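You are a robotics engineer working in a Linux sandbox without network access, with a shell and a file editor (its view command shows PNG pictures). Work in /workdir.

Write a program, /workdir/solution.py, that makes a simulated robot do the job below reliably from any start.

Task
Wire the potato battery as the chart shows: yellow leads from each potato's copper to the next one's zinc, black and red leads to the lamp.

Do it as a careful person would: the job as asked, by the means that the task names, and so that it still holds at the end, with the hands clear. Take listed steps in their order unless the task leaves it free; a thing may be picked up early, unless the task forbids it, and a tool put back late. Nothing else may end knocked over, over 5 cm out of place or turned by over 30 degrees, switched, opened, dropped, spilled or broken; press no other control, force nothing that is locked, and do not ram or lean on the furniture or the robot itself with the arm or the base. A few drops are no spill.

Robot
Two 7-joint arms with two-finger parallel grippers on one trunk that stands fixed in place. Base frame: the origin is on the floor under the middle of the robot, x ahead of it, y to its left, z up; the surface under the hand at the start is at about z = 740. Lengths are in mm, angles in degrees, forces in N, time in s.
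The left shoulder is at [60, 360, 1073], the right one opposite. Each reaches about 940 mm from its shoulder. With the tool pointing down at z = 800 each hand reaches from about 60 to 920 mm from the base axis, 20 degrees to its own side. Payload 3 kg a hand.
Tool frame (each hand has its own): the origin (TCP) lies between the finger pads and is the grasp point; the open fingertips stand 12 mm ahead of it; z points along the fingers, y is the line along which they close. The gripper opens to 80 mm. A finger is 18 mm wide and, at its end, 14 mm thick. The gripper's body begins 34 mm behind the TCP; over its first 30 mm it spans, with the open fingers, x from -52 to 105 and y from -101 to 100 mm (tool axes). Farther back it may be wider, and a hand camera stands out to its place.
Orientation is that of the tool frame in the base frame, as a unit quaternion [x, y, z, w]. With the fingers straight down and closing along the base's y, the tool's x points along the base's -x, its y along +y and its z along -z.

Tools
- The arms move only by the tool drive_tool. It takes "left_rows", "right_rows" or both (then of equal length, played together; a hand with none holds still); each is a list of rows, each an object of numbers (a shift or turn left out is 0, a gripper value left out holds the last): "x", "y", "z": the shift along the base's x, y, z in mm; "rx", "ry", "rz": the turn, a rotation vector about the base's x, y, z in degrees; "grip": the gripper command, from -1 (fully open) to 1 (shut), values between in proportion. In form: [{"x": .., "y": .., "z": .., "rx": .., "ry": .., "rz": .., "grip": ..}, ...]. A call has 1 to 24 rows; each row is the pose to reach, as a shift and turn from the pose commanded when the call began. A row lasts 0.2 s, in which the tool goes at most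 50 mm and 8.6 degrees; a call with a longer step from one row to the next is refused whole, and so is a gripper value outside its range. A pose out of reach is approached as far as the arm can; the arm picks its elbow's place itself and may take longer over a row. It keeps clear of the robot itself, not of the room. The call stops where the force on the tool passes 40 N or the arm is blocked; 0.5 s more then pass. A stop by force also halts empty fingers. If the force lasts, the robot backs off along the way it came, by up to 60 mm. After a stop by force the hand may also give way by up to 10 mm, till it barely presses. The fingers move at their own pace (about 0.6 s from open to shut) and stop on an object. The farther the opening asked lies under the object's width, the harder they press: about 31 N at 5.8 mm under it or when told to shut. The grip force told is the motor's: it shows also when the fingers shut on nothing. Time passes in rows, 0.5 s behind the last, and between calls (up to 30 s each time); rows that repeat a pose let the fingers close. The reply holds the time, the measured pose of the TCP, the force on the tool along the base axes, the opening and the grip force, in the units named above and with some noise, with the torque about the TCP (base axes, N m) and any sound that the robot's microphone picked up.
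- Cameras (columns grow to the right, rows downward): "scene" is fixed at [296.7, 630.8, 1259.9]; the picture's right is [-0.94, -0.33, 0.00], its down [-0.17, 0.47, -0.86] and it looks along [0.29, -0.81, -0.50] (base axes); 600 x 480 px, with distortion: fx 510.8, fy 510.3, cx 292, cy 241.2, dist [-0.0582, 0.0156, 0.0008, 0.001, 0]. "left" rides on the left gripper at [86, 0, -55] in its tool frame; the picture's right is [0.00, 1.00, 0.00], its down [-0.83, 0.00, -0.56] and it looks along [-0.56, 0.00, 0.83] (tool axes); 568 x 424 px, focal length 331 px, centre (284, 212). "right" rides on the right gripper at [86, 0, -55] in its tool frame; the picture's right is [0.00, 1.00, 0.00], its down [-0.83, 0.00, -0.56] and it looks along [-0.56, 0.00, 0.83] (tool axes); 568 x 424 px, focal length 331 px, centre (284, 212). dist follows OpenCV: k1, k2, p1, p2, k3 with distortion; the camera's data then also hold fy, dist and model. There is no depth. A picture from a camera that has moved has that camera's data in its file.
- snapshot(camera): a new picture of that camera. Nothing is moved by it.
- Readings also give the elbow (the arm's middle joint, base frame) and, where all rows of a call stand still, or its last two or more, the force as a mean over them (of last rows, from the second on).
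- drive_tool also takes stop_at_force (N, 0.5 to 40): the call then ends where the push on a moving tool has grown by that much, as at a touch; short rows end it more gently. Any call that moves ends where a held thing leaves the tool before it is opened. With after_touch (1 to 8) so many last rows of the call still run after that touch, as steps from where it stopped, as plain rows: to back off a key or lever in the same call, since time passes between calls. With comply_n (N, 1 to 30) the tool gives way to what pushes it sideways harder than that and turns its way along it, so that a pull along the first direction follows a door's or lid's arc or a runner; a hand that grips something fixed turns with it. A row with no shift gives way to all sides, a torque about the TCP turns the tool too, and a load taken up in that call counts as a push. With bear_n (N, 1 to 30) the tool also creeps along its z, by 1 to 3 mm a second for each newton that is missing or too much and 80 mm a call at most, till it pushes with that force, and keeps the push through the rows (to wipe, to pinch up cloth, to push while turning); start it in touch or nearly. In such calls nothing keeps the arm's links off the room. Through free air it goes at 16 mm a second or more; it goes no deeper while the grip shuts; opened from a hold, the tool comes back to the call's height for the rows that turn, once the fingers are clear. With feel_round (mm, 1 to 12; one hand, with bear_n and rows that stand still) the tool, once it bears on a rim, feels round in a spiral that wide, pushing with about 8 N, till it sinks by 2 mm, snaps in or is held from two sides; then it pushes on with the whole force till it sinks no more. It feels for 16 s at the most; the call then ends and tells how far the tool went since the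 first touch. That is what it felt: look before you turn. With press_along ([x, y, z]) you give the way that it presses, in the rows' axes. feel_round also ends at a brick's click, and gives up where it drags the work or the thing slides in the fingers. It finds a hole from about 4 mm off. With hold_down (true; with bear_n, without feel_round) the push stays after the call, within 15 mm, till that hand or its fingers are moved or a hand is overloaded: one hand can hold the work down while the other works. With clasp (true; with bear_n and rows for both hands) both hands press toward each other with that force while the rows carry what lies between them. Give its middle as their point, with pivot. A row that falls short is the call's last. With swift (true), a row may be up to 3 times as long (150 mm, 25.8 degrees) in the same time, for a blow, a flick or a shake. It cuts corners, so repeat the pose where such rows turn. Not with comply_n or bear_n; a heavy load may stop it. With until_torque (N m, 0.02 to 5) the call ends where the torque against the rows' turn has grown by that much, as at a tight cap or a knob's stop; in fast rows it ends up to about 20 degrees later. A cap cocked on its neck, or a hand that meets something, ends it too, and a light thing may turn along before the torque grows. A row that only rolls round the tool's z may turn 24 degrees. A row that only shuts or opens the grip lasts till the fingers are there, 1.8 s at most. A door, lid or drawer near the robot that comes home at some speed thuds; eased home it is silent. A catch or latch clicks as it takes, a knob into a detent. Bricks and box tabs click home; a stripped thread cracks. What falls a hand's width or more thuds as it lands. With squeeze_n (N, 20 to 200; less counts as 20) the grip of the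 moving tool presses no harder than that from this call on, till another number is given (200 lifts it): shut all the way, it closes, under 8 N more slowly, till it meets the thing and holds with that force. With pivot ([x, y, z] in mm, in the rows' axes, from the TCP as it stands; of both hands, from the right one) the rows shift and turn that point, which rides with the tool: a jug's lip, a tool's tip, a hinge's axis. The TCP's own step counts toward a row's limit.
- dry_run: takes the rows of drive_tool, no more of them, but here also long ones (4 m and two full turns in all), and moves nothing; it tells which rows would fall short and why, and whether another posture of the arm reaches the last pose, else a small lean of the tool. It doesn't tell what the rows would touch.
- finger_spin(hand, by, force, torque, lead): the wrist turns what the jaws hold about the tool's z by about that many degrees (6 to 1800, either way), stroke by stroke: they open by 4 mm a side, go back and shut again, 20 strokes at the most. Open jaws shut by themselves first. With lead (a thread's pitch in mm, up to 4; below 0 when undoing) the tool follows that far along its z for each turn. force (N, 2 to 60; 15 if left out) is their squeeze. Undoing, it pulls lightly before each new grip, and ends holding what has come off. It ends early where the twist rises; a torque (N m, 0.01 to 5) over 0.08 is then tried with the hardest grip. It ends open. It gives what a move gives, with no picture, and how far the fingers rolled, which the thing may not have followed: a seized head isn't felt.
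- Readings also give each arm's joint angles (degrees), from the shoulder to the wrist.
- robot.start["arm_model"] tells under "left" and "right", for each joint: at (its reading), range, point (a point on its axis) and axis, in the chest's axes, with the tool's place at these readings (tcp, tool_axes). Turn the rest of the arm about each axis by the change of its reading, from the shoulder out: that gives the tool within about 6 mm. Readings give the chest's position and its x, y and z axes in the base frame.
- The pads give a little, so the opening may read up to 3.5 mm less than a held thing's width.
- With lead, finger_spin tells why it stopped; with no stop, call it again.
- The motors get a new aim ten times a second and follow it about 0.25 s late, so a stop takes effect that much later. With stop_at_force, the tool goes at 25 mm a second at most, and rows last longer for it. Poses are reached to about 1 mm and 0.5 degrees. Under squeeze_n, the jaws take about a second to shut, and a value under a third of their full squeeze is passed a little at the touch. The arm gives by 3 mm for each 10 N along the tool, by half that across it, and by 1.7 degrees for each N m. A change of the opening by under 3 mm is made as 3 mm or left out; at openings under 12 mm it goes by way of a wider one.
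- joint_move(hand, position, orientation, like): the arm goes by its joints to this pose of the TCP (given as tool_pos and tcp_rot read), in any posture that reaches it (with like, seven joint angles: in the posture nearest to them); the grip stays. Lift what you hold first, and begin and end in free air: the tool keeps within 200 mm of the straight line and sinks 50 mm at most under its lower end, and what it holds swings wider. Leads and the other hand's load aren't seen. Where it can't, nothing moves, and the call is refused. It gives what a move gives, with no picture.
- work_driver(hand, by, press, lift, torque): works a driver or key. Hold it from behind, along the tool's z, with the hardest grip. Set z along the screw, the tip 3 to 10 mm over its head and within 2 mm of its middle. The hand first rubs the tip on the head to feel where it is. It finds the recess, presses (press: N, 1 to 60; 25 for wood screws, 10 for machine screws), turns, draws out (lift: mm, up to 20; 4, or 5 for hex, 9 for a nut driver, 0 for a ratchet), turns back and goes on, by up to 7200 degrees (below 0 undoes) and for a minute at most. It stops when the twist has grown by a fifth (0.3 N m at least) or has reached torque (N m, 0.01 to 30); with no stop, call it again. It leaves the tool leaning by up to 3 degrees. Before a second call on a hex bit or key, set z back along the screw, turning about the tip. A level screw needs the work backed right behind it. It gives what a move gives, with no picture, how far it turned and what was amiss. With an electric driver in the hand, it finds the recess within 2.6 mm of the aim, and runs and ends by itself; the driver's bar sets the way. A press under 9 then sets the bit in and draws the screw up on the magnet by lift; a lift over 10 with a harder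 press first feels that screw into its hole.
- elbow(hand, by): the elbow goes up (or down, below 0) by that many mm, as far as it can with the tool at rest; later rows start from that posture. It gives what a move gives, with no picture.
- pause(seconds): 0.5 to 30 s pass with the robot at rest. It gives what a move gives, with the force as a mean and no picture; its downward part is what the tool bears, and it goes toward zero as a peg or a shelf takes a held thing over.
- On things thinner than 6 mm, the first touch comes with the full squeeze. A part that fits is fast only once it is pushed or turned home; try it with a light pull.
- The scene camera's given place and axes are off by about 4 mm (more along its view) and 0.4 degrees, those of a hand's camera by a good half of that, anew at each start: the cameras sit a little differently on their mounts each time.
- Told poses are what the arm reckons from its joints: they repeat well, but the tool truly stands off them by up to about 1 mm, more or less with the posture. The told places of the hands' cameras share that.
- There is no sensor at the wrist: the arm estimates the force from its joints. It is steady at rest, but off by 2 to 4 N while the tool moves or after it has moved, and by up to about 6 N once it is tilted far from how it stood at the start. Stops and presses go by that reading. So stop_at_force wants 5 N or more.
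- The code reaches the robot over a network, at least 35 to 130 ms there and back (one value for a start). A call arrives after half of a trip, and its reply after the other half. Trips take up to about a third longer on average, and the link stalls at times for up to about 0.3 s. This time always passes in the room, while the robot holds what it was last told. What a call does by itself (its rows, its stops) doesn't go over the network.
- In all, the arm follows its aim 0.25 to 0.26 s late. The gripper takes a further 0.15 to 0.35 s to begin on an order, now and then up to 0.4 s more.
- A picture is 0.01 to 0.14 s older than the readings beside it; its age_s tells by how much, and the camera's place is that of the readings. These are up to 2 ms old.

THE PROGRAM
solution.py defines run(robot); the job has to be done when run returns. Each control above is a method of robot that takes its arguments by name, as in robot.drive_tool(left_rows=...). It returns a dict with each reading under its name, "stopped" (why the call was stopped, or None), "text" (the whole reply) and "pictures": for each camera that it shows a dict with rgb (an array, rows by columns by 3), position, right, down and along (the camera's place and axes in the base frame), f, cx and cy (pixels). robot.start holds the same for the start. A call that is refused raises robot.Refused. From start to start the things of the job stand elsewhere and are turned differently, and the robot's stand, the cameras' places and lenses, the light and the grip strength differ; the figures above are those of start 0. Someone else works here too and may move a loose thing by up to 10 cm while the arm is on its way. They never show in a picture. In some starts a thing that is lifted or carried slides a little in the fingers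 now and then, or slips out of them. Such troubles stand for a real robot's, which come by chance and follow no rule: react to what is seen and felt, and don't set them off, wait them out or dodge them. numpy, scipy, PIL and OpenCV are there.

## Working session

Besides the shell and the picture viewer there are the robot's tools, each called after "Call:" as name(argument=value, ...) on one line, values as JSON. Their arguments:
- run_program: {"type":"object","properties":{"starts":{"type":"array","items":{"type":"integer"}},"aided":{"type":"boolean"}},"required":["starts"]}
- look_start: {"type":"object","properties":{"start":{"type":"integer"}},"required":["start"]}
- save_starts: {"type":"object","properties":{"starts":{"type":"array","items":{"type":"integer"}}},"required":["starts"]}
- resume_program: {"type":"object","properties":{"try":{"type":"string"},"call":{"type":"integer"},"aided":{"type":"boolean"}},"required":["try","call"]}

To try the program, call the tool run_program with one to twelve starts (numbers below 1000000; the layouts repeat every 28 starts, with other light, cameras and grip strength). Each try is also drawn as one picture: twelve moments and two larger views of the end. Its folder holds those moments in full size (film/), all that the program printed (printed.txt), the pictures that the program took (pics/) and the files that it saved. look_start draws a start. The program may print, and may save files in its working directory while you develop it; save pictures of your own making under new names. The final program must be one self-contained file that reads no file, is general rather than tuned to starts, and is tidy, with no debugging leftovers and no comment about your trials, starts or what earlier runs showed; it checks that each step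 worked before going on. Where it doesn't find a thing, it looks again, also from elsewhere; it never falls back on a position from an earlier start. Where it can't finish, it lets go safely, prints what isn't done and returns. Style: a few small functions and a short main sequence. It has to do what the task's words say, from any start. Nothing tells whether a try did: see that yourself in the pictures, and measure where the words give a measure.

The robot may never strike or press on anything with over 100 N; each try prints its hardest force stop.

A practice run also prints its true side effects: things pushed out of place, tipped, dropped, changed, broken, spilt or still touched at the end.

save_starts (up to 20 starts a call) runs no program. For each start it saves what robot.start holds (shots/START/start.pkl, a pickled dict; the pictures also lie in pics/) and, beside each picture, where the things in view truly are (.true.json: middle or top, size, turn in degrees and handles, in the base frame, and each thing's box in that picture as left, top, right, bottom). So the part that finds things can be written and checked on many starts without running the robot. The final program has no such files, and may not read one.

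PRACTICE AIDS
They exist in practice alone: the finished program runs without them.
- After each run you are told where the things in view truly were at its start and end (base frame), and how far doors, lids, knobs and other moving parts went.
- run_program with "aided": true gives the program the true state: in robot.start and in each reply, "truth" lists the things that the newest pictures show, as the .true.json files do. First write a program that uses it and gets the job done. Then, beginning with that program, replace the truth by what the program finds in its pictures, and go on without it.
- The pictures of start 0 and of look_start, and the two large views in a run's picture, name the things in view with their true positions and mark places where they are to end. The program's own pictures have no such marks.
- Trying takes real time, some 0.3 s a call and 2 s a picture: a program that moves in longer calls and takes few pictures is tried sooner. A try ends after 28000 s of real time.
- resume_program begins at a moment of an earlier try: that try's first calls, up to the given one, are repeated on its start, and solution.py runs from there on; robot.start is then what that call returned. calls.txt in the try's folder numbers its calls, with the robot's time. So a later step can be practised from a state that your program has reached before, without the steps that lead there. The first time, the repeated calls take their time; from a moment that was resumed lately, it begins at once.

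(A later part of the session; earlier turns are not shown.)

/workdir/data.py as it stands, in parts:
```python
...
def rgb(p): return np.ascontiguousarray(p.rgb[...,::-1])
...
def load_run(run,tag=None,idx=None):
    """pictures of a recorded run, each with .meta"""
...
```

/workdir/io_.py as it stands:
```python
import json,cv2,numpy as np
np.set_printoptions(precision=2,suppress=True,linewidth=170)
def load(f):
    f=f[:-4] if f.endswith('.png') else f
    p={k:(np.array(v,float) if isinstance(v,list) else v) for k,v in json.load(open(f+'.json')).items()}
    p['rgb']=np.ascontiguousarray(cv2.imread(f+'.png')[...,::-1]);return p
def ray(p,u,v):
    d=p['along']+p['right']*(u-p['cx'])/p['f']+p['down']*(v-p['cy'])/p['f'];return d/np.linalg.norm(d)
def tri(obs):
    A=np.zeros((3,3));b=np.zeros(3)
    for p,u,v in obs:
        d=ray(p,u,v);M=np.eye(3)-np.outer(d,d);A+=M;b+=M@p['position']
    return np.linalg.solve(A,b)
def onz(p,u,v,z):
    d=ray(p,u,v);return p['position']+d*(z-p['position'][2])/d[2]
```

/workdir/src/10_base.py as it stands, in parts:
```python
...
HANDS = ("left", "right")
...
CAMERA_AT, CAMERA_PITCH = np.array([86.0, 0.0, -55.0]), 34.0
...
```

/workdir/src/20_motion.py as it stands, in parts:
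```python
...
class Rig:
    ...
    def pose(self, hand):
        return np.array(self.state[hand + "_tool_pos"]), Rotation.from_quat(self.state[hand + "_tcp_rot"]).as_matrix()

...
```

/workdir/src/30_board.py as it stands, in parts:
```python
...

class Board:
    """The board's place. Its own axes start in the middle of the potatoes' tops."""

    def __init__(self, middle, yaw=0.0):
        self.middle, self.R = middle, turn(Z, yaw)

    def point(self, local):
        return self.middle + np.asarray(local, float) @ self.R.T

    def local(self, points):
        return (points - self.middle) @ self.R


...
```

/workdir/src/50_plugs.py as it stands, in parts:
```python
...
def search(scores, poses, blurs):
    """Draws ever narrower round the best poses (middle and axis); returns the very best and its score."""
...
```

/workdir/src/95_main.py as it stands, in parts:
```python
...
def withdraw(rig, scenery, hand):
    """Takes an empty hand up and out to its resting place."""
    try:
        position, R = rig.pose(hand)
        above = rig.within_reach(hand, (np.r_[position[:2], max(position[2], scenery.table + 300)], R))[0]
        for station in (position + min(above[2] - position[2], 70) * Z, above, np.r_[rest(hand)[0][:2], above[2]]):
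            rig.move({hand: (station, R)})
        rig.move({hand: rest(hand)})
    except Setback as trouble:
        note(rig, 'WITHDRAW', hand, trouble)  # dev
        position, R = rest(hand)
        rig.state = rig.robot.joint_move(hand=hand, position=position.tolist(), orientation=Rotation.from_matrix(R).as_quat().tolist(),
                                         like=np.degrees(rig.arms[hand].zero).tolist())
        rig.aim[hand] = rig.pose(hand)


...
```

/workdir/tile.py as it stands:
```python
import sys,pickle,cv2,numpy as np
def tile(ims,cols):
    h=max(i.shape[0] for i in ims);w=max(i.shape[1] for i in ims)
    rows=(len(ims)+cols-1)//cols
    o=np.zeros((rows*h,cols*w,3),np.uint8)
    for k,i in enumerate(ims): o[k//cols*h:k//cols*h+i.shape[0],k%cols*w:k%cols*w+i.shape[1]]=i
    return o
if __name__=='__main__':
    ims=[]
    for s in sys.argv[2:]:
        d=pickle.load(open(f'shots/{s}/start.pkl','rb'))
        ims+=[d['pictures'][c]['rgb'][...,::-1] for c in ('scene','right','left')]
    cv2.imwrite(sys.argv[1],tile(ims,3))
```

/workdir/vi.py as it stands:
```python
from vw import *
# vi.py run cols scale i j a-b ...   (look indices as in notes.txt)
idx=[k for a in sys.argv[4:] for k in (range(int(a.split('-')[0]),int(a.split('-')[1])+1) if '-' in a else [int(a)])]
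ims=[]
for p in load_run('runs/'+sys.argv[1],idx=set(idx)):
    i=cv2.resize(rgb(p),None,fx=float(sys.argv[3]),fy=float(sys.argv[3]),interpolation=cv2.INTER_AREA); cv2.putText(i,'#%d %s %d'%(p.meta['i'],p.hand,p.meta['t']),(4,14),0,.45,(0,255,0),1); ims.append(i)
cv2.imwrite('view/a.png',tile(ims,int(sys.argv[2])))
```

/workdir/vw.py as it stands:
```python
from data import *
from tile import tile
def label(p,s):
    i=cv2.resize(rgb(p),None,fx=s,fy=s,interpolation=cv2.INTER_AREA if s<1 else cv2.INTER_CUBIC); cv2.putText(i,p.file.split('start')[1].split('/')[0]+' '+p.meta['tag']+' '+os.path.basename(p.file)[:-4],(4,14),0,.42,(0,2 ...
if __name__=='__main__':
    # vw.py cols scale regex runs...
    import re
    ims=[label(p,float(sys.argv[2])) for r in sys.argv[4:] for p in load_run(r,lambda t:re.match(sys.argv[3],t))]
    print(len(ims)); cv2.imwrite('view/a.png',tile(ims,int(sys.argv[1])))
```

Call:
resume_program(try="021_start1", call=183)

```text
start 1: the program ran to its end; ended at 247 s after 5 calls; force stops 1, the hardest at 54 N; side effects: pb lead red01 a is still touched; pb lead red01 b is still touched; picture: runs/022_start1/film.png
truly, at the start (base frame, mm): black lead middle [423.0, 71.0, 745.0]; black lamp plug middle [419.0, -84.0, 746.0], turned -19.0 degrees; zinc nail plug middle [405.0, 164.0, 747.0], turned -161.0 degrees; red lead middle [552.0, 102.0, 765.0]; red lamp plug middle [687.0, 98.0, 746.0], turned 29.0 degrees; copper strip plug middle [407.0, 88.0, 748.0], turned 93.0 degrees; yellow lead middle [569.0, 132.0, 759.0]; copper strip plug middle [675.0, 174.0, 747.0], turned 137.0 degrees; zinc nail plug middle [459.0, 68.0, 748.0], turned -76.0 degrees; yellow lead middle [409.0, -419.0, 760.0]; copper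 strip plug middle [422.0, -455.0, 747.0], turned -92.0 degrees; zinc nail plug middle [390.0, -350.0, 746.0], turned -67.0 degrees; yellow lead middle [400.0, -199.0, 755.0]; copper strip plug middle [402.0, -223.0, 746.0], turned -143.0 degrees; zinc nail plug middle [400.0, -141.0, 746.0], turned 117.0 degrees; yellow lead middle [567.0, -327.0, 764.0]
truly, at the end (base frame, mm): black lead middle [424.0, 72.0, 746.0]; black lamp plug middle [419.0, -84.0, 746.0], turned -19.0 degrees; zinc nail plug middle [405.0, 164.0, 747.0], turned -163.0 degrees; red lead middle [617.0, -64.0, 902.0]; red lamp plug middle [600.0, 16.0, 814.0], turned 156.0 degrees; copper strip plug middle [601.0, -130.0, 988.0], turned 57.0 degrees; yellow lead middle [560.0, 131.0, 759.0]; copper strip plug middle [667.0, 177.0, 747.0], turned 88.0 degrees; zinc nail plug middle [459.0, 66.0, 747.0], turned -113.0 degrees; yellow lead middle [409.0, -419.0, 760.0]; copper strip plug middle [422.0, -455.0, 747.0], turned -92.0 degrees; zinc nail plug middle [390.0, -350.0, 746.0], turned -67.0 degrees; yellow lead middle [400.0, -199.0, 755.0]; copper strip plug middle [402.0, -223.0, 746.0], turned -143.0 degrees; zinc nail plug middle [400.0, -141.0, 746.0], turned 117.0 degrees; yellow lead middle [567.0, -327.0, 764.0]
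[600.1  17.9 843.6] [5.4, 37.0, 28.6, 106.8, -24.4, 41.5, -42.7] [600.7, -134.2, 981.1] [187.9, -290.9, 1364.9] [303.0, 297.0, 1282.0] [[-164.0, 164.0], [-99.0, 99.0], [-164.0, 164.0], [6.0, 174.0], [-164.0, 164.0], [-33.0, 179.0], [-209.0, 119.0]]
3 [-0.1  0.1 -3.3] [-1.2 -2.2  0.5] None ["left joints allow a turn about the tool's z of: [180.0, -210.0]", 'stops so far: 1, the hardest at 54 N']
6 [-0.2  0.1 -6.4] [-1.  -1.5  0.9] None ["left joints allow a turn about the tool's z of: [180.0, -210.0]", 'stops so far: 1, the hardest at 54 N']
9 [-0.2  0.1 -9.3] [-0.5 -1.   0.8] None ["left joints allow a turn about the tool's z of: [180.0, -210.0]", 'stops so far: 1, the hardest at 54 N']
12 [  0.   -0.1 -12.2] [ 0.  -1.8  0.8] None ["left joints allow a turn about the tool's z of: [180.0, -210.0]", 'stops so far: 1, the hardest at 54 N']
```

```bash
cd /workdir && grep -v "drive_tool$\|snapshot$" runs/021_start1/calls.txt | head; grep -n "" runs/021_start1/calls.txt | sed -n '108,128p' | tr '\n' ';'; python vi.py 021_start1 3 0.8 53 54 55 56 63 72
```

```text
317 406.6 s pause
581 780.2 s pause
108:108 156.1 s drive_tool;109:109 156.2 s snapshot;110:110 157.4 s drive_tool;111:111 157.5 s snapshot;112:112 159.2 s drive_tool;113:113 159.3 s snapshot;114:114 161.2 s drive_tool;115:115 161.3 s snapshot;116:116 162.3 s drive_tool;117:117 162.4 s snapshot;118:118 163.6 s drive_tool;119:119 163.7 s snapshot;120:120 165.3 s drive_tool;121:121 166.6 s drive_tool;122:122 168.4 s drive_tool;123:123 169.6 s drive_tool;124:124 169.7 s snapshot;125:125 171.6 s drive_tool;126:126 173.4 s drive_tool;127:127 175.4 s drive_tool;128:128 176.8 s drive_tool;
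```

View /workdir/view/a.png

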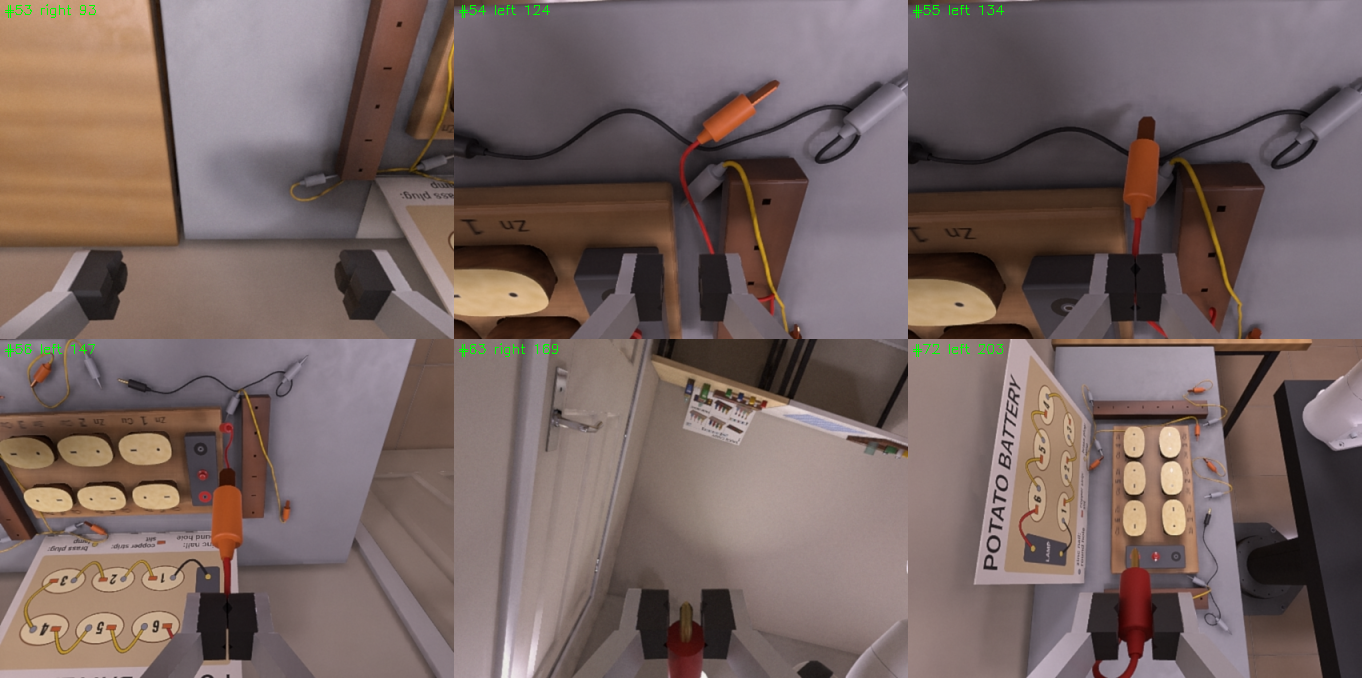

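```bash
cd /workdir && cat > sm.py <<'E'
import sys,glob,re
# sm.py run-prefix [starts]: compact summary of notes
for r in sorted(glob.glob('runs/%s_start*'%sys.argv[1]),key=lambda r:int(r.split('start')[1])):
    if sys.argv[2:] and r.split('start')[1] not in sys.argv[2:]: continue
    out=[];felt=0;blind=0
    try: lines=open(r+'/notes.txt').read().split('\n')
    except FileNotFoundError: continue
    for l in lines:
        w=l.split()
        if len(w)<3: continue
        k=w[2]
        if k=='GRASP': out.append('\n  %s%s %s %s %s %s'%(w[0],w[1],w[3],w[4][0],re.search(r"\] (\S+) \[",l).group(1)[:3],l[l.rindex('['):]))
        elif k in('felt','miss'): felt+=1
        elif k=='sight' and w[3]=='None': blind+=1
        elif k=='push' and w[3]=='False': out.append('nosnap')
        elif k=='SEATED': out.append(w[3]+('(%dmiss)'%felt if felt else '')+('(%dblind)'%blind if blind else '')); felt=blind=0
        elif k in('SETBACK','STOP','WITHDRAW','END','SLID') or k.isupper(): out.append('[%s%s %s]'%(w[0],w[1],' '.join(w[2:])[:90])); felt=blind=0
        elif k in('recatch','regrip','lift','down'): out.append(k+w[1])
    print(r.split('/')[1],' '.join(out))
E
python sm.py 021; grep -h "hang" runs/021_start5/notes.txt; grep -h "down\|lift" runs/021_start10/notes.txt
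```

```text
021_start1 
  111#53 red l Non [-115 228 -32] 19.2 [276#101 SETBACK the plug did not enter its hole] 
  345#124 red l Non [69 178 20] -12 [566#175 SETBACK the plug did not enter its hole] 
  643#198 red l cop [17 143 -2] -8.1 [857#249 SETBACK the plug did not enter its hole] [890#251 END 0 3]
021_start2 
  109#53 yellow l Non [117 105 -26] 3.3 1Cu(2miss) 2Zn 
  394#120 yellow l Non [-161 -107 -20] 43 3Zn nosnap 2Cu(4miss)(1blind) [726#173 END 4 0]
021_start3 
  108#53 red l Non [-15 391 -42] 30 red 6Cu(1miss) 
  416#129 black r Non [-182 262 -39] 30 1Zn(1miss) black [666#173 END 4 0]
021_start4 
  112#53 yellow r zin [59 -213 -7] -104.2 nosnap 1Cu 2Zn
021_start5 
  110#53 yellow r Non [120 -105 -24] -25.3 [161#59 SETBACK no plug hangs clear of the rest] 
  239#82 yellow r cop [-114 -427 -41] 1.5 [358#104 SETBACK no plug hangs clear of the rest] 
  453#127 yellow r Non [184 -233 -40] 14.9 2Zn 1Cu(9miss) 
  858#217 yellow r cop [-86 -358 -41] 1.5 [986#242 SETBACK no plug was seen hanging] [1032#244 END 2 3]
021_start6 
  110#53 yellow r Non [135 -194 5] -35 nosnap 1Cu(5miss) 2Zn 
  437#125 yellow r Non [-119 -146 -19] 17.9 3Zn [753#194 SETBACK the plug did not enter its hole] [776#196 END 3 1]
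021_start7 
  111#53 red l Non [16 407 -23] 73.7 6Cu red 
  387#118 black l Non [-161 360 -43] 31.5 1Zn black [640#159 END 4 0]
021_start8 
  103#53 red l Non [-97 332 -29] 30 red 6Cu 
  357#115 black l Non [-169 116 -43] 16.5 black 1Zn [616#156 END 4 0]
021_start9 
  104#53 yellow r Non [96 -134 -16] -15.2 2Zn 1Cu 
  378#119 yellow r Non [168 -221 -18] 7.2
021_start10 
  114#53 red l Non [-139 238 -36] 30 6Cu red 
  417#122 black r Non [187 -228 -43] -3.8 down#123 [438#123 SETBACK the hand met something above the lead] 
  506#146 black l Non [98 212 -3] -0.46 black nosnap 1Zn [795#190 END 4 1]
021_start11 
  106#53 yellow r cop [-179 47 -41] 13.2 recatch#62 2Zn 1Cu 
  386#124 yellow r Non [44 137 6] -15.2 3Zn 2Cu(1blind) [674#175 END 4 0]
021_start12 
  110#53 yellow l Non [125 -140 -13] -16.5 2Zn 1Cu 
  393#118 yellow l Non [124 -47 -9] -3.9
 161 #59 hang copper 0.89 [-17 -4 -280] 65 zinc 0.85 [17 8 -191] 9
 161 #59 SETBACK no plug hangs clear of the rest
 293 #88 hang zinc 0.69 [9 26 -335] 45
 358 #104 hang copper 0.9 [13 8 -292] 25 copper 0.64 [0 7 -156] 18
 358 #104 SETBACK no plug hangs clear of the rest
 506 #133 hang zinc 0.91 [-15 -12 -226] 16
 574 #149 hang copper 0.94 [11 8 -302] 17
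 915 #223 hang zinc 0.95 [20 -19 -328] 26
 981 #239 hang
 986 #242 hang
 986 #242 SETBACK no plug was seen hanging
 438 #123 down [ 0.06 -1.84 13.25] right t 437.5 stopped in row 4 (right hand): the force [789.1, -352.3, 765.7] F [0.8, 0.7, 2.9] w 12.7 []
```

```bash
cd /workdir && for s in 1 2 3 4 5 6 7 8 9 10 11 12; do echo -n "$s: "; grep -h " near " runs/021_start$s/notes.txt | grep -o "err\[[^]]*\]" | head -5| tr '\n' ' '; echo; done; for s in 1 2 3 4 5 6 7 8 9 10 11 12; do echo -n "$s: "; grep -h " prior " runs/021_start$s/notes.txt | cut -d' ' -f4- | sed 's/.*prior//; s/tilt//'| head -4| tr '\n' ' '; echo; done
```

```text
1: err[0.3 2.7 0.8] err[0.1 2.6 0.7] err[0.2 2.6 0.6] err[0.1 1.8 0.3] err[0.4 2.7 1.1] 
2: err[-0.4 -1.1 0.6] err[0.2 -2 0.1] err[-0.4 -0.9 0.4] err[-0.1 -1.2 -0.2] err[-0.5 -1.5 0.2] 
3: err[-1.3 1.1 0.7] err[-1.3 1.3 1.1] err[-0.8 -0.1 -1.2] err[-0.8 0.3 -2.1] err[-1.1 1 -2.5] 
4: 
5: err[-0.9 -0 -1.4] err[-0.3 0.8 -1] err[-0.1 0.5 -0.1] err[-0 0 -0.2] err[-0 1 -0.5] 
6: err[-0.4 2.3 -2.6] err[-0.9 1.1 -0.7] err[-0.1 0.5 -1.5] 
7: err[-1.3 -0.3 1.1] err[-0.9 -0.8 1] err[-1.2 -0.9 0.7] err[-1.3 -1 0.3] err[-0.8 0 1] 
8: err[-1.1 3.4 1.6] err[-0.9 3.4 1.5] err[-0.9 2.7 1.8] err[-0.7 2.2 1] 
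9: err[0.9 0.7 -0.7] err[0.8 1.4 -1.3] err[0.4 0.5 -1.4] 
10: err[-0.4 1 2.1] err[-0.8 1.5 2.5] err[-0.2 1.6 2] err[-0.4 2.1 2.2] err[-0.5 1.8 2.7] 
11: err[-0.6 -0.4 -0.3] err[-0.4 -0.9 -0.1] err[-0.1 -0.8 -0.9] err[-0.9 -0.1 -0.2] err[-0.8 -0.7 0.4] 
12: 
1:  err[-0.6 0.4 2.4]  49/50  err[-0.1 -0.2 2.6]  50/51  err[-2.1 0.7 2.3]  49/51 
2:  err[-0 0.5 -1.1]  49/50  err[0.9 -0 -1.7]  50/51  err[0.9 0.3 -1.5]  50/51  err[-0.6 -0.8 -2.5]  50/51 
3:  err[1.2 -1.2 -1.1]  49/49  err[1.4 -0.6 0.1]  50/50  err[2.3 -0.5 0.1]  49/51  err[2.8 -0.9 0.1]  49/50 
4:     
5:  err[3.7 0.5 -3.3]  50/63  err[2 0.6 0.7]  49/51  err[1 0.4 0.4]  49/51   
6:      err[2.1 -0.1 -1.6]  49/51  err[2.1 0.3 -1.4]  50/50 
7:  err[-0.9 0.1 -1.1]  50/51  err[1.1 -0.3 -1.6]  50/51  err[-0.3 -0.7 -0.9]  50/51  err[-0.6 -0.2 -0.7]  49/51 
8:  err[0.5 -0.1 3.8]  49/50  err[-1.1 -0.2 2.6]  49/51  err[-0.6 -0.2 3.3]  49/49  err[0.3 -0 2]  49/51 
9:  err[1.1 -0.3 -0.2]  50/52  err[1.2 -0.1 -0.6]  49/50 
10:  err[-1 1.4 1.8]  49/52  err[-2 0.2 2.4]  49/50  err[0.6 1 2.7]  49/50  err[0.1 0.9 2.8]  49/51 
11:      err[2.2 -0.8 0.5]  49/51  err[1 -0.2 0.9]  50/51 
12:     
```

```bash
cd /workdir && python - <<'E'
from data import *
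for s in range(1,13):
    c,t,m,R,d=pickle.load(open('runs/021_start%d/state.pkl'%s,'rb')); print(s,m.round(1),c['left'],c['right'])
E
sel(){ awk -v a=$2 -v b=$3 '$1>=a&&$1<=b' runs/021_start$1/notes.txt | grep -v "stands" | cut -c1-130; echo; }; sel 2 235 290; sel 2 600 700; sel 5 590 790 | grep -v felt | head -50
```

```text
1 [ 555.1 -171.   786.9] [-0.2  -4.13  0.51 -0.08  0.06 -0.01] [-1.   -0.82  4.6   0.08 -0.19  0.09]
2 [504.7 -72.4 787.4] [ 0.51  0.06  1.73 -0.18 -0.03 -0.13] [ 2.54 -2.42 -0.07 -0.19 -0.3  -0.06]
3 [ 653.7 -221.6  787.1] [-1.31 -3.28  0.56 -0.26  0.06  0.13] [-3.68 -0.76 -0.11  0.29 -0.07  0.04]
4 [604.7 -70.8 786.7] [ 1.92  0.77 -3.14 -0.05 -0.01  0.11] [ 2.06  0.69  1.39 -0.24 -0.26  0.02]
5 [ 554.3 -122.2  787. ] [ 0.05  2.99 -0.02 -0.02  0.17  0.32] [-0.66 -1.06  0.64  0.03 -0.1   0.08]
6 [ 604.3 -221.7  787.7] [-0.9   2.86 -4.69  0.32 -0.06  0.35] [-1.45 -2.28 -0.52  0.03 -0.21 -0.18]
7 [ 504.5 -172.5  787.7] [-1.29  0.12 -5.72  0.16  0.06  0.28] [ 0.1   0.35  1.5  -0.41 -0.06  0.01]
8 [ 554.7 -121.   786.3] [ 0.19 -2.71  3.21 -0.13  0.36  0.03] [-0.08 -2.75  5.77 -0.11  0.07  0.1 ]
9 [505.6 -72.8 787.9] [ 1.31  1.85  1.38 -0.21 -0.1  -0.05] [ 0.92  0.42 -2.47  0.39 -0.13 -0.32]
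10 [ 603.6 -121.4  787.2] [-2.21 -0.21 -2.48  0.29  0.18  0.24] [ 0.11 -1.44 -0.17 -0.08  0.02 -0.  ]
11 [ 554.8 -172.4  786.9] [-1.87 -0.87 -0.29 -0.03  0.11  0.16] [ 2.77 -2.01 -3.09  0.02 -0.07  0.04]
12 [454.2 -72.7 788. ] [ 0.13  0.53 -4.49 -0.07  0.15  0.14] [-0.21  1.11  0.36 -0.03 -0.02  0.16]
 236 #80 hold left 12.2 0.67 [-0.25 0.85 11.2] [0.12 0.99] err[-0.7 0.1 1.2] tilt 7/5 yaw 90/78
 237 #81 hold left 12.2 0.67 [-0.45 0.29 10.8] [0.09 1] err[-0.1 0.3 0.8] tilt 1/3 yaw 90/77
 238 #82 sight [0.9 -0.04 -0.11]
 244 #82 probe 6 2.5 [-3 -0.3 3.7]
 244 #84 hold left 12.2 0.66 [-0.12 0.79 11.1] [0.09 1] err[0 0.1 0.9] tilt 0/1 yaw 89/77
 244 #84 felt [2.7 0.02 -3.1] [2.6 -0.09 -0.23]
 249 #84 probe 6 3.2 [-3.5 2.8 8.2]
 250 #84 probe 8 3.2 [-4.7 3.6 12.6]
 251 #84 probe 10 3.4 [-6.1 2.5 16.9]
 252 #84 probe 12 3.4 [-4.9 2.3 18.6]
 252 #86 hold left 12.2 0.66 [-0.36 0.74 10.7] [0.09 1] err[-0.3 0 1.2] tilt 0/2 yaw 90/78
 252 #86 felt [2.9 0.02 -3.3] [2.1 0.24 -0.2]
 256 #86 probe 6 4.6 [-3 0.1 5.2]
 257 #86 probe 8 4.6 [-2.2 1.9 8.7]
 258 #86 probe 10 4.9 [-4.2 1.4 13.1]
 260 #86 probe 12 6.5 [-4.5 0.9 14.7]
 260 #86 probe 14 7.2 [-4.8 1.4 15.5]
 268 #86 push True 811 [-1.1 0.7 21.1]
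 271 #87 SEATED 1Cu
 284 #91 prior err[0.9 -0 -1.7] tilt 50/51

 600 #156 prior err[-0.6 -0.8 -2.5] tilt 50/51
 618 #161 hold left 12.2 0.63 [-2 0.55 10.3] [0 1] err[0.1 1.5 0.3] tilt 50/51
 628 #162 hold left 12.2 0.71 [-1.6 0.41 11] [0.01 1] err[0.3 -0.3 0.3] tilt 0/1 yaw 90/91
 630 #163 sight None
 631 #164 sight [-2.3 0.31 0.01]
 638 #164 probe 6 1.19 [-2.2 3 12]
 638 #166 hold left 12.2 0.69 [-2.1 1.01 10] [0.02 1] err[0.2 0.1 0.2] tilt 1/1 yaw 90/91
 638 #166 felt [0.11 0 -0.12] [-0.55 0.72 0.01]
 644 #166 probe 6 -0.01 [-2.8 3.4 13.5]
 644 #168 hold left 12.2 0.69 [-2 0.72 10.4] [0.03 1] err[0.9 -0.2 0.6] tilt 0/0 yaw 90/91
 644 #168 felt [0.52 -0.01 -0.56] [0.57 -0.17 -0.01]
 652 #168 probe 6 0.18 [-3.2 4 12.9]
 652 #170 hold left 12.2 0.71 [-2.2 0.9 10.3] [0.04 1] err[0.7 0.1 0.7] tilt 0/1 yaw 106/107
 652 #170 felt [0.59 -0.01 -0.65] [-0.63 -0.41 0.02]
 660 #170 probe 6 0.77 [-1.8 4.5 10.3]
 660 #172 hold left 12.2 0.65 [-2.1 0.91 10.4] [0.04 1] err[-0.4 0.4 0.6] tilt 0/0 yaw 74/76
 660 #172 felt [1.38 0.02 -1.5] [1.8 0.14 -0.07]
 668 #172 probe 6 2.6 [-1.2 4.8 8.2]
 669 #172 probe 8 5.7 [-1 3.8 6.5]
 670 #172 probe 10 7.2 [-1.1 4.4 7]
 680 #172 push False 813 [-2.4 2.9 24.1]

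 592 #155 near copper 0.77 0.64 [-0.01 0.26 -0.97] [-0.62 -0.76 -0.2] err[-0.1 0.5 -0.1] tilt 15/16
 592 #155 spin 35
 605 #158 near copper 0.74 0.67 [-0.15 0.2 -0.97] [-0.55 0.8 0.25] err[-0 0 -0.2] tilt 14/16
 605 #158 spin -35
 617 #161 near copper 0.77 0.65 [-0 0.26 -0.96] [-0.62 -0.76 -0.21] err[-0 1 -0.5] tilt 15/16
 636 #163 hold right 11.9 0.54 [0.13 1.44 8.7] [0.05 1] err[-0.5 0.9 1.1] tilt 1/2
 637 #164 hold right 11.9 0.59 [0.58 0.89 8.4] [0.05 1] err[0.3 1.1 0.2] tilt 0/2
 639 #165 sight [-0.29 0.36 0.01]
 643 #165 probe 6 5.6 [-1.4 -1.6 2.6]
 644 #165 probe 8 6.3 [-1.5 -0.5 4]
 646 #165 probe 10 8.3 [-2.1 -0.4 5.8]
 655 #165 push True 807.8 [0.8 0.4 13]
 659 #166 SEATED 2Zn
 675 #170 prior err[1 0.4 0.4] tilt 49/51
 693 #175 hold right 11.9 0.65 [0.69 -1.7 8.4] [0.01 1] err[-0.1 -1.7 0.8] tilt 50/51
 704 #176 hold right 11.5 0.65 [-0.02 0.87 8.3] [0.02 1] err[-0.4 1 0.7] tilt 0/1 yaw 89/124
 706 #177 sight [-0.68 0.36 0.01]
 711 #177 probe 6 1.07 [-5.1 -0.1 11.5]
 711 #179 hold right 11.5 0.68 [-0.23 0.79 8.5] [0.02 1] err[-1 1.2 0.7] tilt 0/0 yaw 89/124
 716 #179 probe 6 -0.39 [-1.4 -2.1 13]
 716 #181 hold right 12.2 0.7 [-0.35 0.22 8.6] [0.02 1] err[-1.4 0.9 0.4] tilt 0/0 yaw 89/123
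 722 #181 probe 6 0.5 [-3.4 -3.1 14.4]
 722 #183 hold right 12.2 0.69 [-0.96 0.83 8.2] [0.04 1] err[-1.3 0.8 1.5] tilt 0/0 yaw 105/139
 730 #183 probe 6 0.8 [-3 -2.7 12.1]
 730 #185 hold right 12.2 0.68 [-0.49 0.87 8.6] [0.03 1] err[-0.9 0.9 0.7] tilt 0/1 yaw 73/108
 738 #185 probe 6 -0.76 [-4.4 -1.8 13.2]
 738 #187 hold right 12.2 0.7 [-0.84 0.6 8.3] [0.03 1] err[-1.5 1.2 0.7] tilt 0/1 yaw 89/123
 746 #187 probe 6 -0.15 [-3.3 -2.4 14.1]
 746 #189 hold right 12.2 0.73 [-0.82 0.42 8.3] [0.03 1] err[-1.4 1.3 1.5] tilt 0/1 yaw 89/123
 751 #189 probe 6 0.19 [-2.3 -2.6 13.1]
 751 #191 hold right 12.2 0.72 [-0.8 0.84 8.4] [0.03 1] err[-1.3 1.1 1.8] tilt 0/1 yaw 89/123
 759 #191 probe 6 -0.07 [-3.4 -3.3 13.6]
 759 #193 hold right 12.2 0.7 [-0.86 0.65 8.2] [0.02 1] err[-1.3 1.1 1.5] tilt 0/1 yaw 89/123
 764 #193 probe 6 -0.2 [-1.8 -0.8 13.6]
 764 #195 hold right 12.2 0.63 [-1.31 0.33 7.9] [0.03 1] err[-1.9 0 1] tilt 0/0 yaw 121/155
 773 #195 probe 6 6 [-2.5 1.5 1.2]
 775 #195 probe 8 6.6 [-3.5 2.7 3.4]
 776 #195 probe 10 8.5 [-3.3 2.9 3.9]
 783 #195 push True 807.3 [-1.3 -0.2 8.8]
 787 #196 SEATED 1Cu
```

```bash
cd /workdir && sel(){ awk -v a=$2 -v b=$3 '$1>=a&&$1<=b' runs/021_start$1/notes.txt | grep -v "stands" | cut -c1-130; echo; }; sel 6 160 315 | grep -v "hang\|prior"| head -42;  grep -B4 -A5 felt runs/021_start3/notes.txt | cut -c1-130; grep -h "push False" -A1 runs/021_start*/notes.txt; grep -h "hold.*yaw" runs/021_start*/notes.txt | grep -o "yaw.*" | awk -F'[ /]' '{d=$3-$2; if(d>90)d-=180; if(d<-90)d+=180; print d}' | uniq | tr '\n' ' '
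```

```text
 169 #62 near copper 0.79 0.68 [-0.3 0.34 -0.89] [-0.33 -0.91 -0.24] 
 213 #72 hold right 12 0.57 [0.11 -1.42 6.8] [0.02 1] 
 231 #78 near zinc 0.86 0.51 [-0.13 -0.35 -0.93] [0 0 0] 
 248 #80 hold right 12 0.62 [-1.08 1.23 7.3] [0.02 1] 
 249 #81 sight [-0.32 0.7 0.01]
 254 #81 probe 6 0.6 [-1.8 -2.3 11.3]
 254 #83 hold right 12 0.61 [-1.13 1.15 7.1] [0.03 1] 
 254 #83 felt [0.41 -0 -0.42] [1.6 -1.15 -0.02]
 258 #83 probe 6 2.9 [-3.3 -0.7 7.3]
 259 #83 probe 8 3.1 [-4.4 -1 11.4]
 260 #83 probe 10 3.2 [-4.7 0.2 14.6]
 261 #83 probe 12 3.7 [-5.8 0 17.5]
 261 #85 hold right 12.2 0.62 [-1.14 1.36 7.1] [0.01 1] 
 261 #85 felt [4.1 -0.08 -4.2] [2.9 0.04 -0.09]
 265 #85 probe 6 1.6 [-4.2 -0.6 12.2]
 265 #87 hold right 12 0.62 [-1.35 1.18 6.9] [0.05 1] 
 265 #87 felt [1.29 -0.03 -1.36] [2.2 0.89 -0.03]
 270 #87 probe 6 0.74 [-3.3 -1.7 11.8]
 270 #89 hold right 12 0.61 [-1.34 1.09 7.6] [0.05 1] 
 270 #89 felt [2.8 -0.05 -2.9] [0.95 -0.14 -0.05]
 274 #89 probe 6 4 [-0.4 2.5 4.7]
 275 #89 probe 8 4.7 [-2.1 3.6 7.4]
 276 #89 probe 10 5.1 [-3.3 3.3 11]
 277 #89 probe 12 5.9 [-4.1 2.9 13]
 278 #89 probe 14 7 [-5.6 2.3 17.1]
 278 #91 hold right 12 0.56 [-1.6 1.22 7.3] [0.02 1] 
 278 #91 felt [6.9 -0.12 -7.1] [5.9 -0.09 -0.32]
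 281 #91 probe 6 4.6 [-2.3 -0.8 5.1]
 282 #91 probe 8 4.9 [-3.5 -1 7.9]
 283 #91 probe 10 5.4 [-4.8 -1.6 12.2]
 284 #91 probe 12 6.6 [-5.2 -2.1 13.7]
 285 #91 probe 14 7.6 [-6 -2.5 16.1]
 292 #91 push False 811.8 [-0.7 -0.2 24.5]
 310 #91 push True 825.1 [-2.2 0.6 18.9]
 313 #92 SEATED 1Cu

 336 #104 hold right 12.2 0.67 [1.9 1.44 6.9] [0.01 1] err[0.7 1.3 -1.2] tilt 0/0 yaw 89/90
 337 #105 sight [-0.76 -0.18 0.01]
 342 #105 probe 6 2.3 [-1.9 -3.4 7.1]
 342 #107 hold right 12.2 0.7 [1.48 1.33 7.3] [0 1] err[0.4 1.6 -0.9] tilt 0/0 yaw 89/90
 342 #107 felt [2.5 -0.1 -2.7] [2.5 -0.4 -0.02]
 345 #107 probe 6 4.6 [0.9 -0.5 3.6]
 346 #107 probe 8 5.7 [-2.5 -1.8 5.9]
 347 #107 probe 10 7.6 [-1.2 -1.9 5.6]
 353 #107 push True 809.1 [-1.3 -0.8 12]
 356 #108 SEATED 6Cu
--
 559 #156 hold right 12.2 0.62 [-1.6 1.18 8.1] [0.22 0.98] err[-1.5 1.4 0.9] tilt 0/12
 560 #157 sight [-1.14 -0.14 0.26]
 566 #157 probe 6 0.69 [-3.6 -1.3 11.3]
 566 #159 hold right 12.2 0.57 [-0.83 1.48 8.3] [0.05 1] err[-1.3 1.5 0.6] tilt 9/12
 566 #159 felt [0.6 -0.03 -0.66] [-4.4 0.23 1]
 570 #159 probe 6 6.1 [-1.9 -0.7 2.9]
 572 #159 probe 8 6.5 [-0.8 -1.1 4.3]
 573 #159 probe 10 8.7 [0.2 -1.8 4.7]
 579 #159 push True 809 [-1.9 -0.2 12.9]
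 583 #160 SEATED 1Zn
 747 #189 push False 811 [-2.2 0.4 24.2]
 769 #189 push True 826.4 [-1.1 0.8 27.1]
--
 680 #172 push False 813 [-2.4 2.9 24.1]
 701 #172 push True 825.9 [-2 3.6 26.2]
--
 270 #84 push False 812.7 [-2.8 -2 23.2]
 288 #84 push True 825 [-2.4 0.1 21.9]
--
 292 #91 push False 811.8 [-0.7 -0.2 24.5]
 310 #91 push True 825.1 [-2.2 0.6 18.9]
3 4 -6 5 -12 -13 -12 1 2 1 35 34 35 34 -1 -2 -1 1 0 
```

```bash
cd /workdir && python vi.py 021_start5 4 0.6 153-155 159-161 168-169 170-175 176 177
```

```text
(no output)
```

View /workdir/view/a.png

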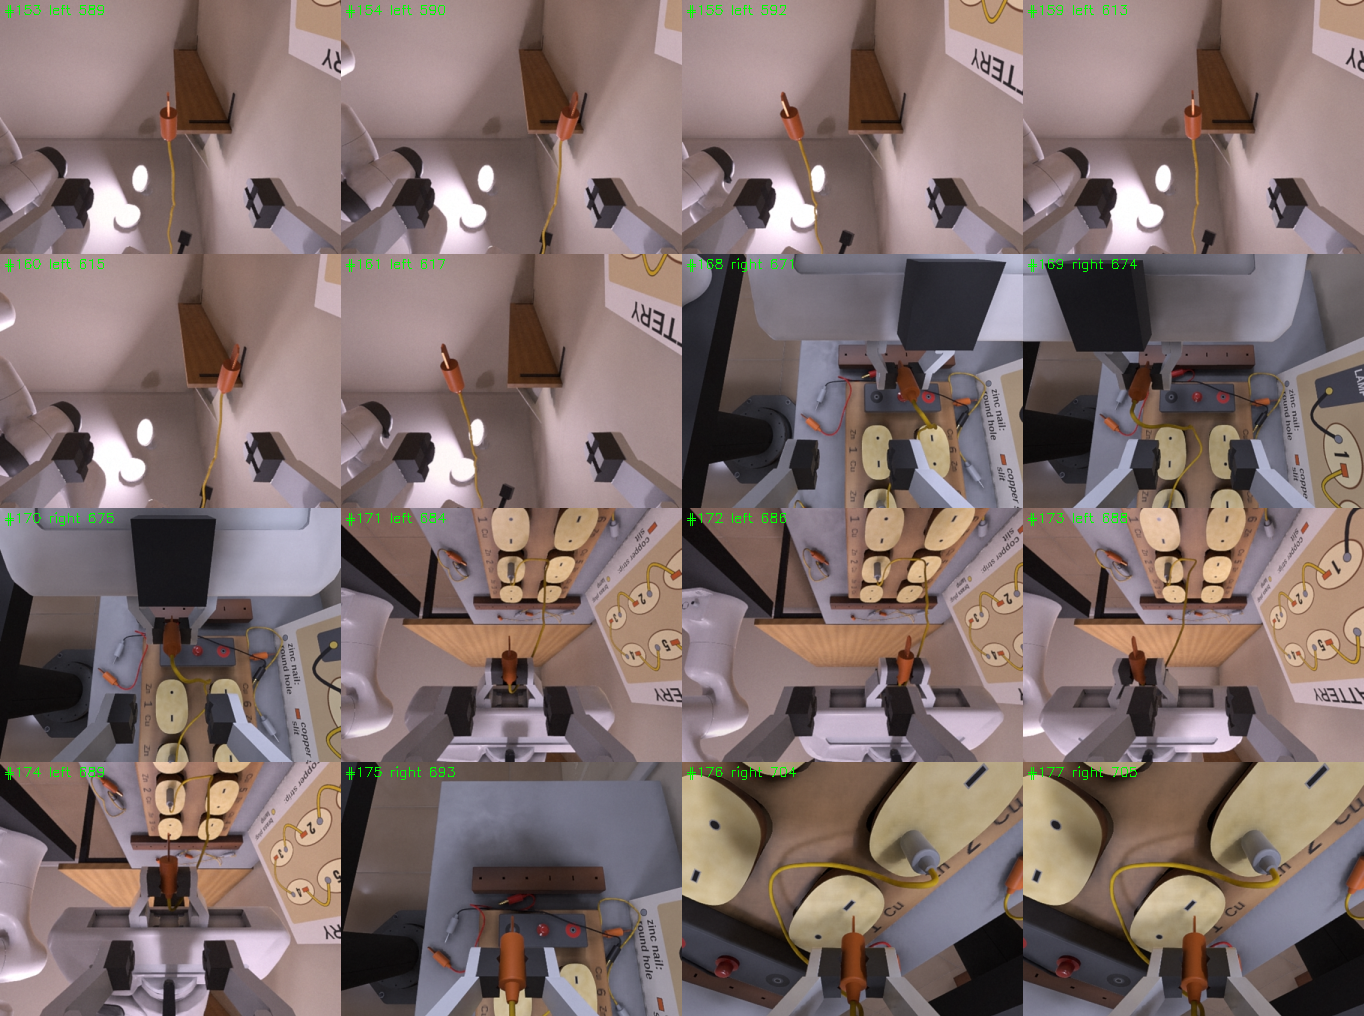

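```bash
cd /workdir && cat > t16.py <<'E'
from vw import *
ims=[]
for s in (1,8,7,5):
    P=load_run('runs/021_start%d'%s,'ready')
    for h in HANDS[:1] if s!=8 else HANDS[1:]:
        m=np.mean([p.rgb for p in P if p.hand==h],0); print(s,h,[p.meta['width'] for p in P if p.hand==h][:6],P[0].f,P[0].centre)
        ims.append(np.hstack([cv2.resize(np.uint8(np.clip(m[295:424,a:a+170,::-1]*1.4,0,255)),None,fx=3.5,fy=3.5,interpolation=cv2.INTER_CUBIC) for a in (50,348)]))
cv2.imwrite('view/a.png',np.vstack(ims[:3]))
E
python t16.py
```

```text
1 left [79.9, 79.9, 79.9, 79.9, 79.9, 79.9] 330.7 [283.5 211.5]
8 right [79.9, 79.9, 79.9, 79.9, 79.9, 79.9] 330.7 [283.5 211.5]
7 left [79.9, 79.9, 79.9, 79.9, 79.9, 79.9] 330.7 [283.5 211.5]
5 left [79.9, 79.9, 79.9, 79.9, 79.9, 79.9] 330.7 [283.5 211.5]
```

View /workdir/view/a.png

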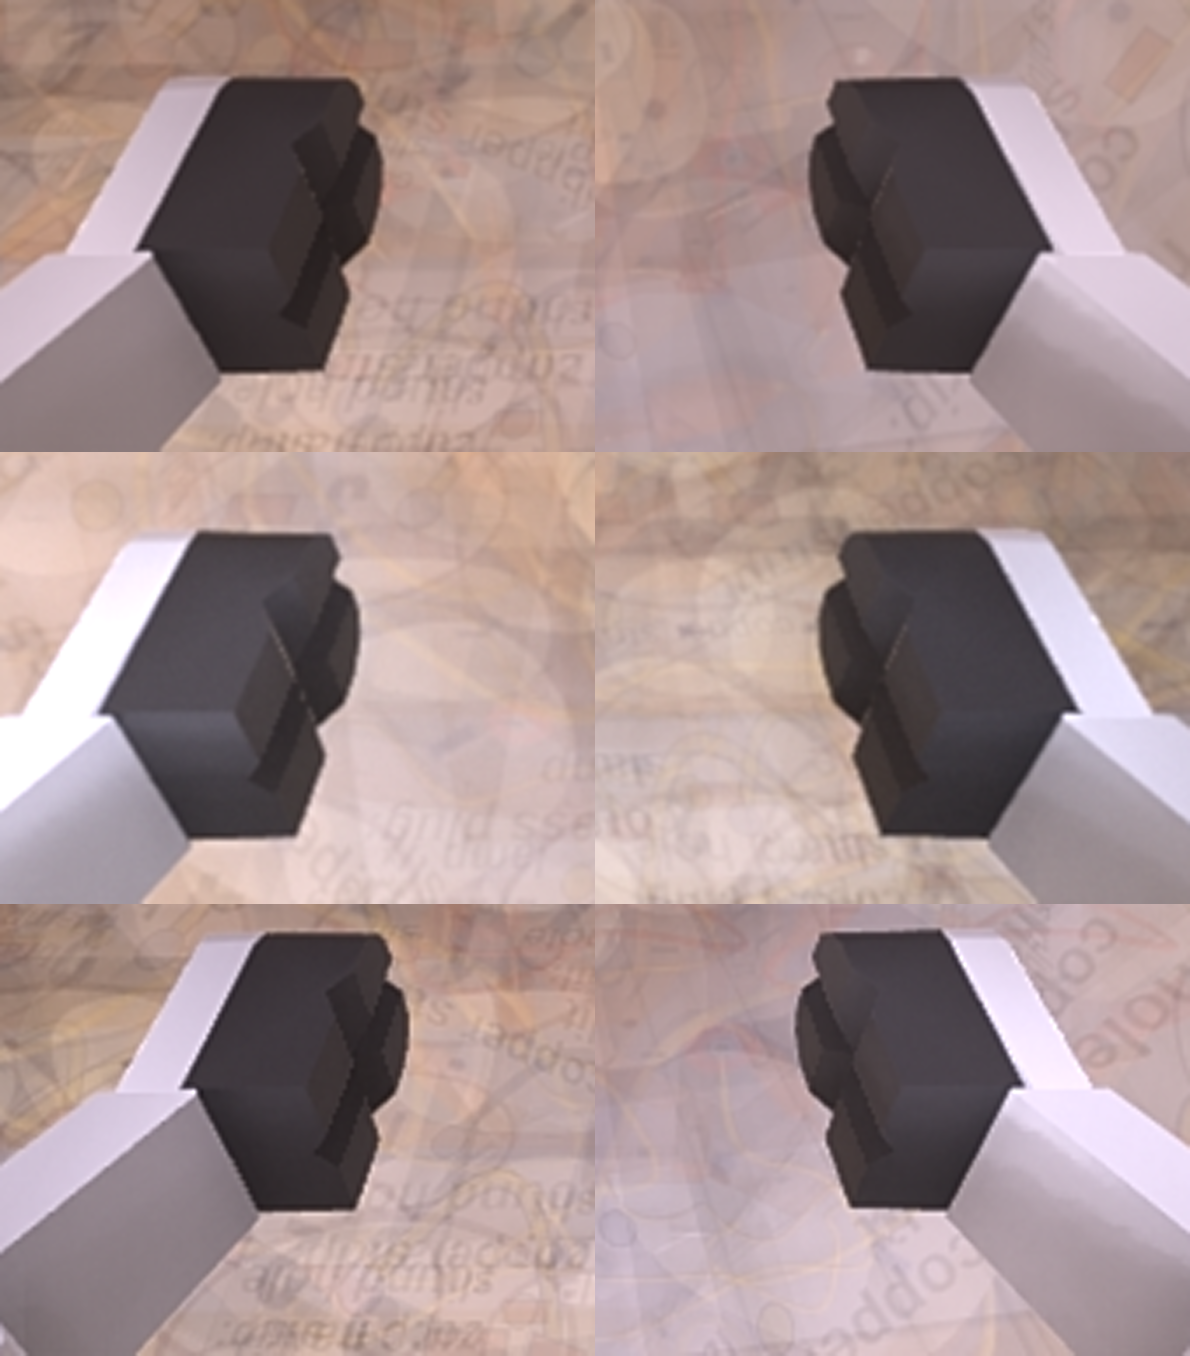

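```bash
cd /workdir && python - <<'E'
f='src/30_board.py'
s=open(f).read()
s=s.replace('''class Board:
''','''def find_pads(pictures):
    """The pixels of the middles of an open hand's two dark pads."""
    grey = np.percentile([picture.rgb[300:].mean(2) for picture in pictures], 70, axis=0)
    dark = ndimage.binary_opening(grey < 0.6 * np.median(grey), np.ones((3, 3)))
    labels = ndimage.label(dark)[0]
    pads = [np.bincount(half[half > 0], minlength=1).argmax() for half in np.array_split(labels, 2, axis=1)]
    return np.array([ndimage.center_of_mass(ndimage.binary_fill_holes(labels == pad))[::-1] for pad in pads]) + [0, 300]


class Board:
''')
open(f,'w').write(s)
E
cat > t17.py <<'E'
from data import *
rows=[]
for r in sorted(glob.glob('runs/02[01]_start*')):
    P=load_run(r,'ready'); c=pickle.load(open(r+'/state.pkl','rb'))[0]
    for h in HANDS:
        Q=[p for p in P if p.hand==h]; px=find_pads(Q); p=Q[0]; pose=p.meta['poses'][h]
        rows.append((px,c[h],(p.told[0]-pose[0])@pose[1],pose[1].T@p.told[1]))
pickle.dump(rows,open('/tmp/pads.pkl','wb'))
print(rows[0][2],rows[0][3],np.std([r[2] for r in rows],0))
def proj(P,r):
    eye=r[2]+r[3]@r[1][:3]; A=r[3]@Rotation.from_rotvec(np.radians(r[1][3:])).as_matrix(); l=(P-eye)@A; return 330.7*l[:,:2]/l[:,2:]+[283.5,211.5]
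def res(x): P=np.array([[x[0],-x[1]+x[3],x[2]],[x[0],x[1]+x[3],x[2]]]); return np.concatenate([(proj(P,r)-r[0]).ravel() for r in rows])
x=optimize.least_squares(res,[5,45,3,0]).x; print(x); e=res(x).reshape(-1,4); print(e.std(0), np.mean([r[1] for r in rows],0), np.std([r[1] for r in rows],0)); print(e.round(1)[:28].T)
E
python t17.py
```

```text
[ 85.23  -0.2  -53.77] [[-0.   -0.83 -0.56]
 [ 1.    0.   -0.  ]
 [ 0.   -0.56  0.83]] [0.77 0.76 0.55]
[-23.2   57.39  18.16  -0.19]
[2.71 2.89 2.69 2.61] [-0.11 -0.33  0.23 -0.01 -0.03  0.05] [1.48 1.84 3.13 0.19 0.14 0.16]
[[ 0.8  2.6 -0.8  4.  -2.4 -6.9 -3.2  0.1 -1.   1.5  3.7  4.3 -1.7  2.6  0.1 -4.7 -2.5 -1.9  3.6  0.8 -0.7 -0.8 -0.8  3.  -1.2 -2.3  1.2  2.8]
 [ 0.4 -6.2 -2.8 -2.9  2.  -1.5  4.   2.4 -0.9  1.7 -3.9 -0.  -1.3 -5.  -1.2  3.4  4.6  3.9  3.3  2.5  0.7 -0.6  0.   1.3  1.4  4.  -1.8 -4. ]
 [ 2.3 -2.1 -1.7 -1.3 -0.  -7.9  0.4  1.9 -0.2  5.   2.4  1.1 -4.1  2.2 -3.5 -3.   2.4 -1.1  3.9  0.4  0.3 -2.1  2.1  1.1  1.6 -1.1 -1.1  3.3]
 [ 1.9 -6.1 -2.9 -2.7  1.8 -0.7  2.5  2.2 -1.6  1.1 -4.5 -0.3 -0.7 -4.8 -0.9  3.3  3.9  3.9  2.4  1.7 -1.3 -0.9 -0.8  0.8 -0.1  3.3 -0.9 -2.8]]
```

```bash
cd /workdir && cat > t18.py <<'E'
from data import *
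rows=pickle.load(open('/tmp/pads.pkl','rb'))
A0=np.column_stack([[0,1,0],[-np.cos(np.radians(34)),0,-np.sin(np.radians(34))],[-np.sin(np.radians(34)),0,np.cos(np.radians(34))]])
print(np.mean([r[3] for r in rows],0).round(4).tolist(), np.mean([r[2] for r in rows],0))
def proj(P,r,k=1):
    eye=CAMERA_AT+A0@r[1][:3]*k; A=A0@Rotation.from_rotvec(np.radians(r[1][3:])*k).as_matrix(); l=(P-eye)@A; return 330.7*l[:,:2]/l[:,2:]+[283.5,211.5]
for k in (1,0):
  for fix in (45,None):
    def res(x): y=fix or x[1]; P=np.array([[x[0],-y,x[2]],[x[0],y,x[2]]]); return np.concatenate([(proj(P,r,k)-r[0]).ravel() for r in rows])
    x=optimize.least_squares(res,[5,45,3]).x; e=res(x).reshape(-1,4); print(k,x,e.mean(0),e.std(0))
print(np.mean([r[0] for r in rows],0))
E
python t18.py; python - <<'E'
import json,glob,numpy as np,pickle
from scipy.spatial.transform import Rotation
S=pickle.load(open('/workdir/shots/0/start.pkl','rb'))
for h in('left','right'):
    d=S['pictures'][h]; R=Rotation.from_quat(S[h+'_tcp_rot']).as_matrix(); print((np.array(d['position'])-S[h+'_tool_pos'])@R,np.array(d['along'])@R)
E
```

```text
[[0.0001, -0.8274, -0.5617], [1.0, -0.0001, 0.0003], [-0.0003, -0.5617, 0.8274]] [ 85.73  -0.12 -54.15]
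1 [ 0.7  45.08  2.14] [ 0.6   0.04  0.31 -0.13] [1.79 2.35 1.93 2.45]
1 [-14.56  53.09  12.24] [ 0.39  0.07  0.4  -0.1 ] [1.52 1.76 2.02 1.77]
0 [ 0.68 45.    1.64] [-0.23 -0.01 -0.23  0.01] [6.05 6.85 7.53 6.89]
0 [-127.48  112.59   86.7 ] [-0.23 -0.01 -0.23  0.01] [6.05 6.85 7.53 6.89]
[[126.53 347.98]
 [440.93 347.96]]
[ 85.1   0.  -53.6] [-0.5612 -0.0018  0.8277]
[ 84.2  -0.8 -54.9] [-0.5617 -0.0013  0.8274]
```

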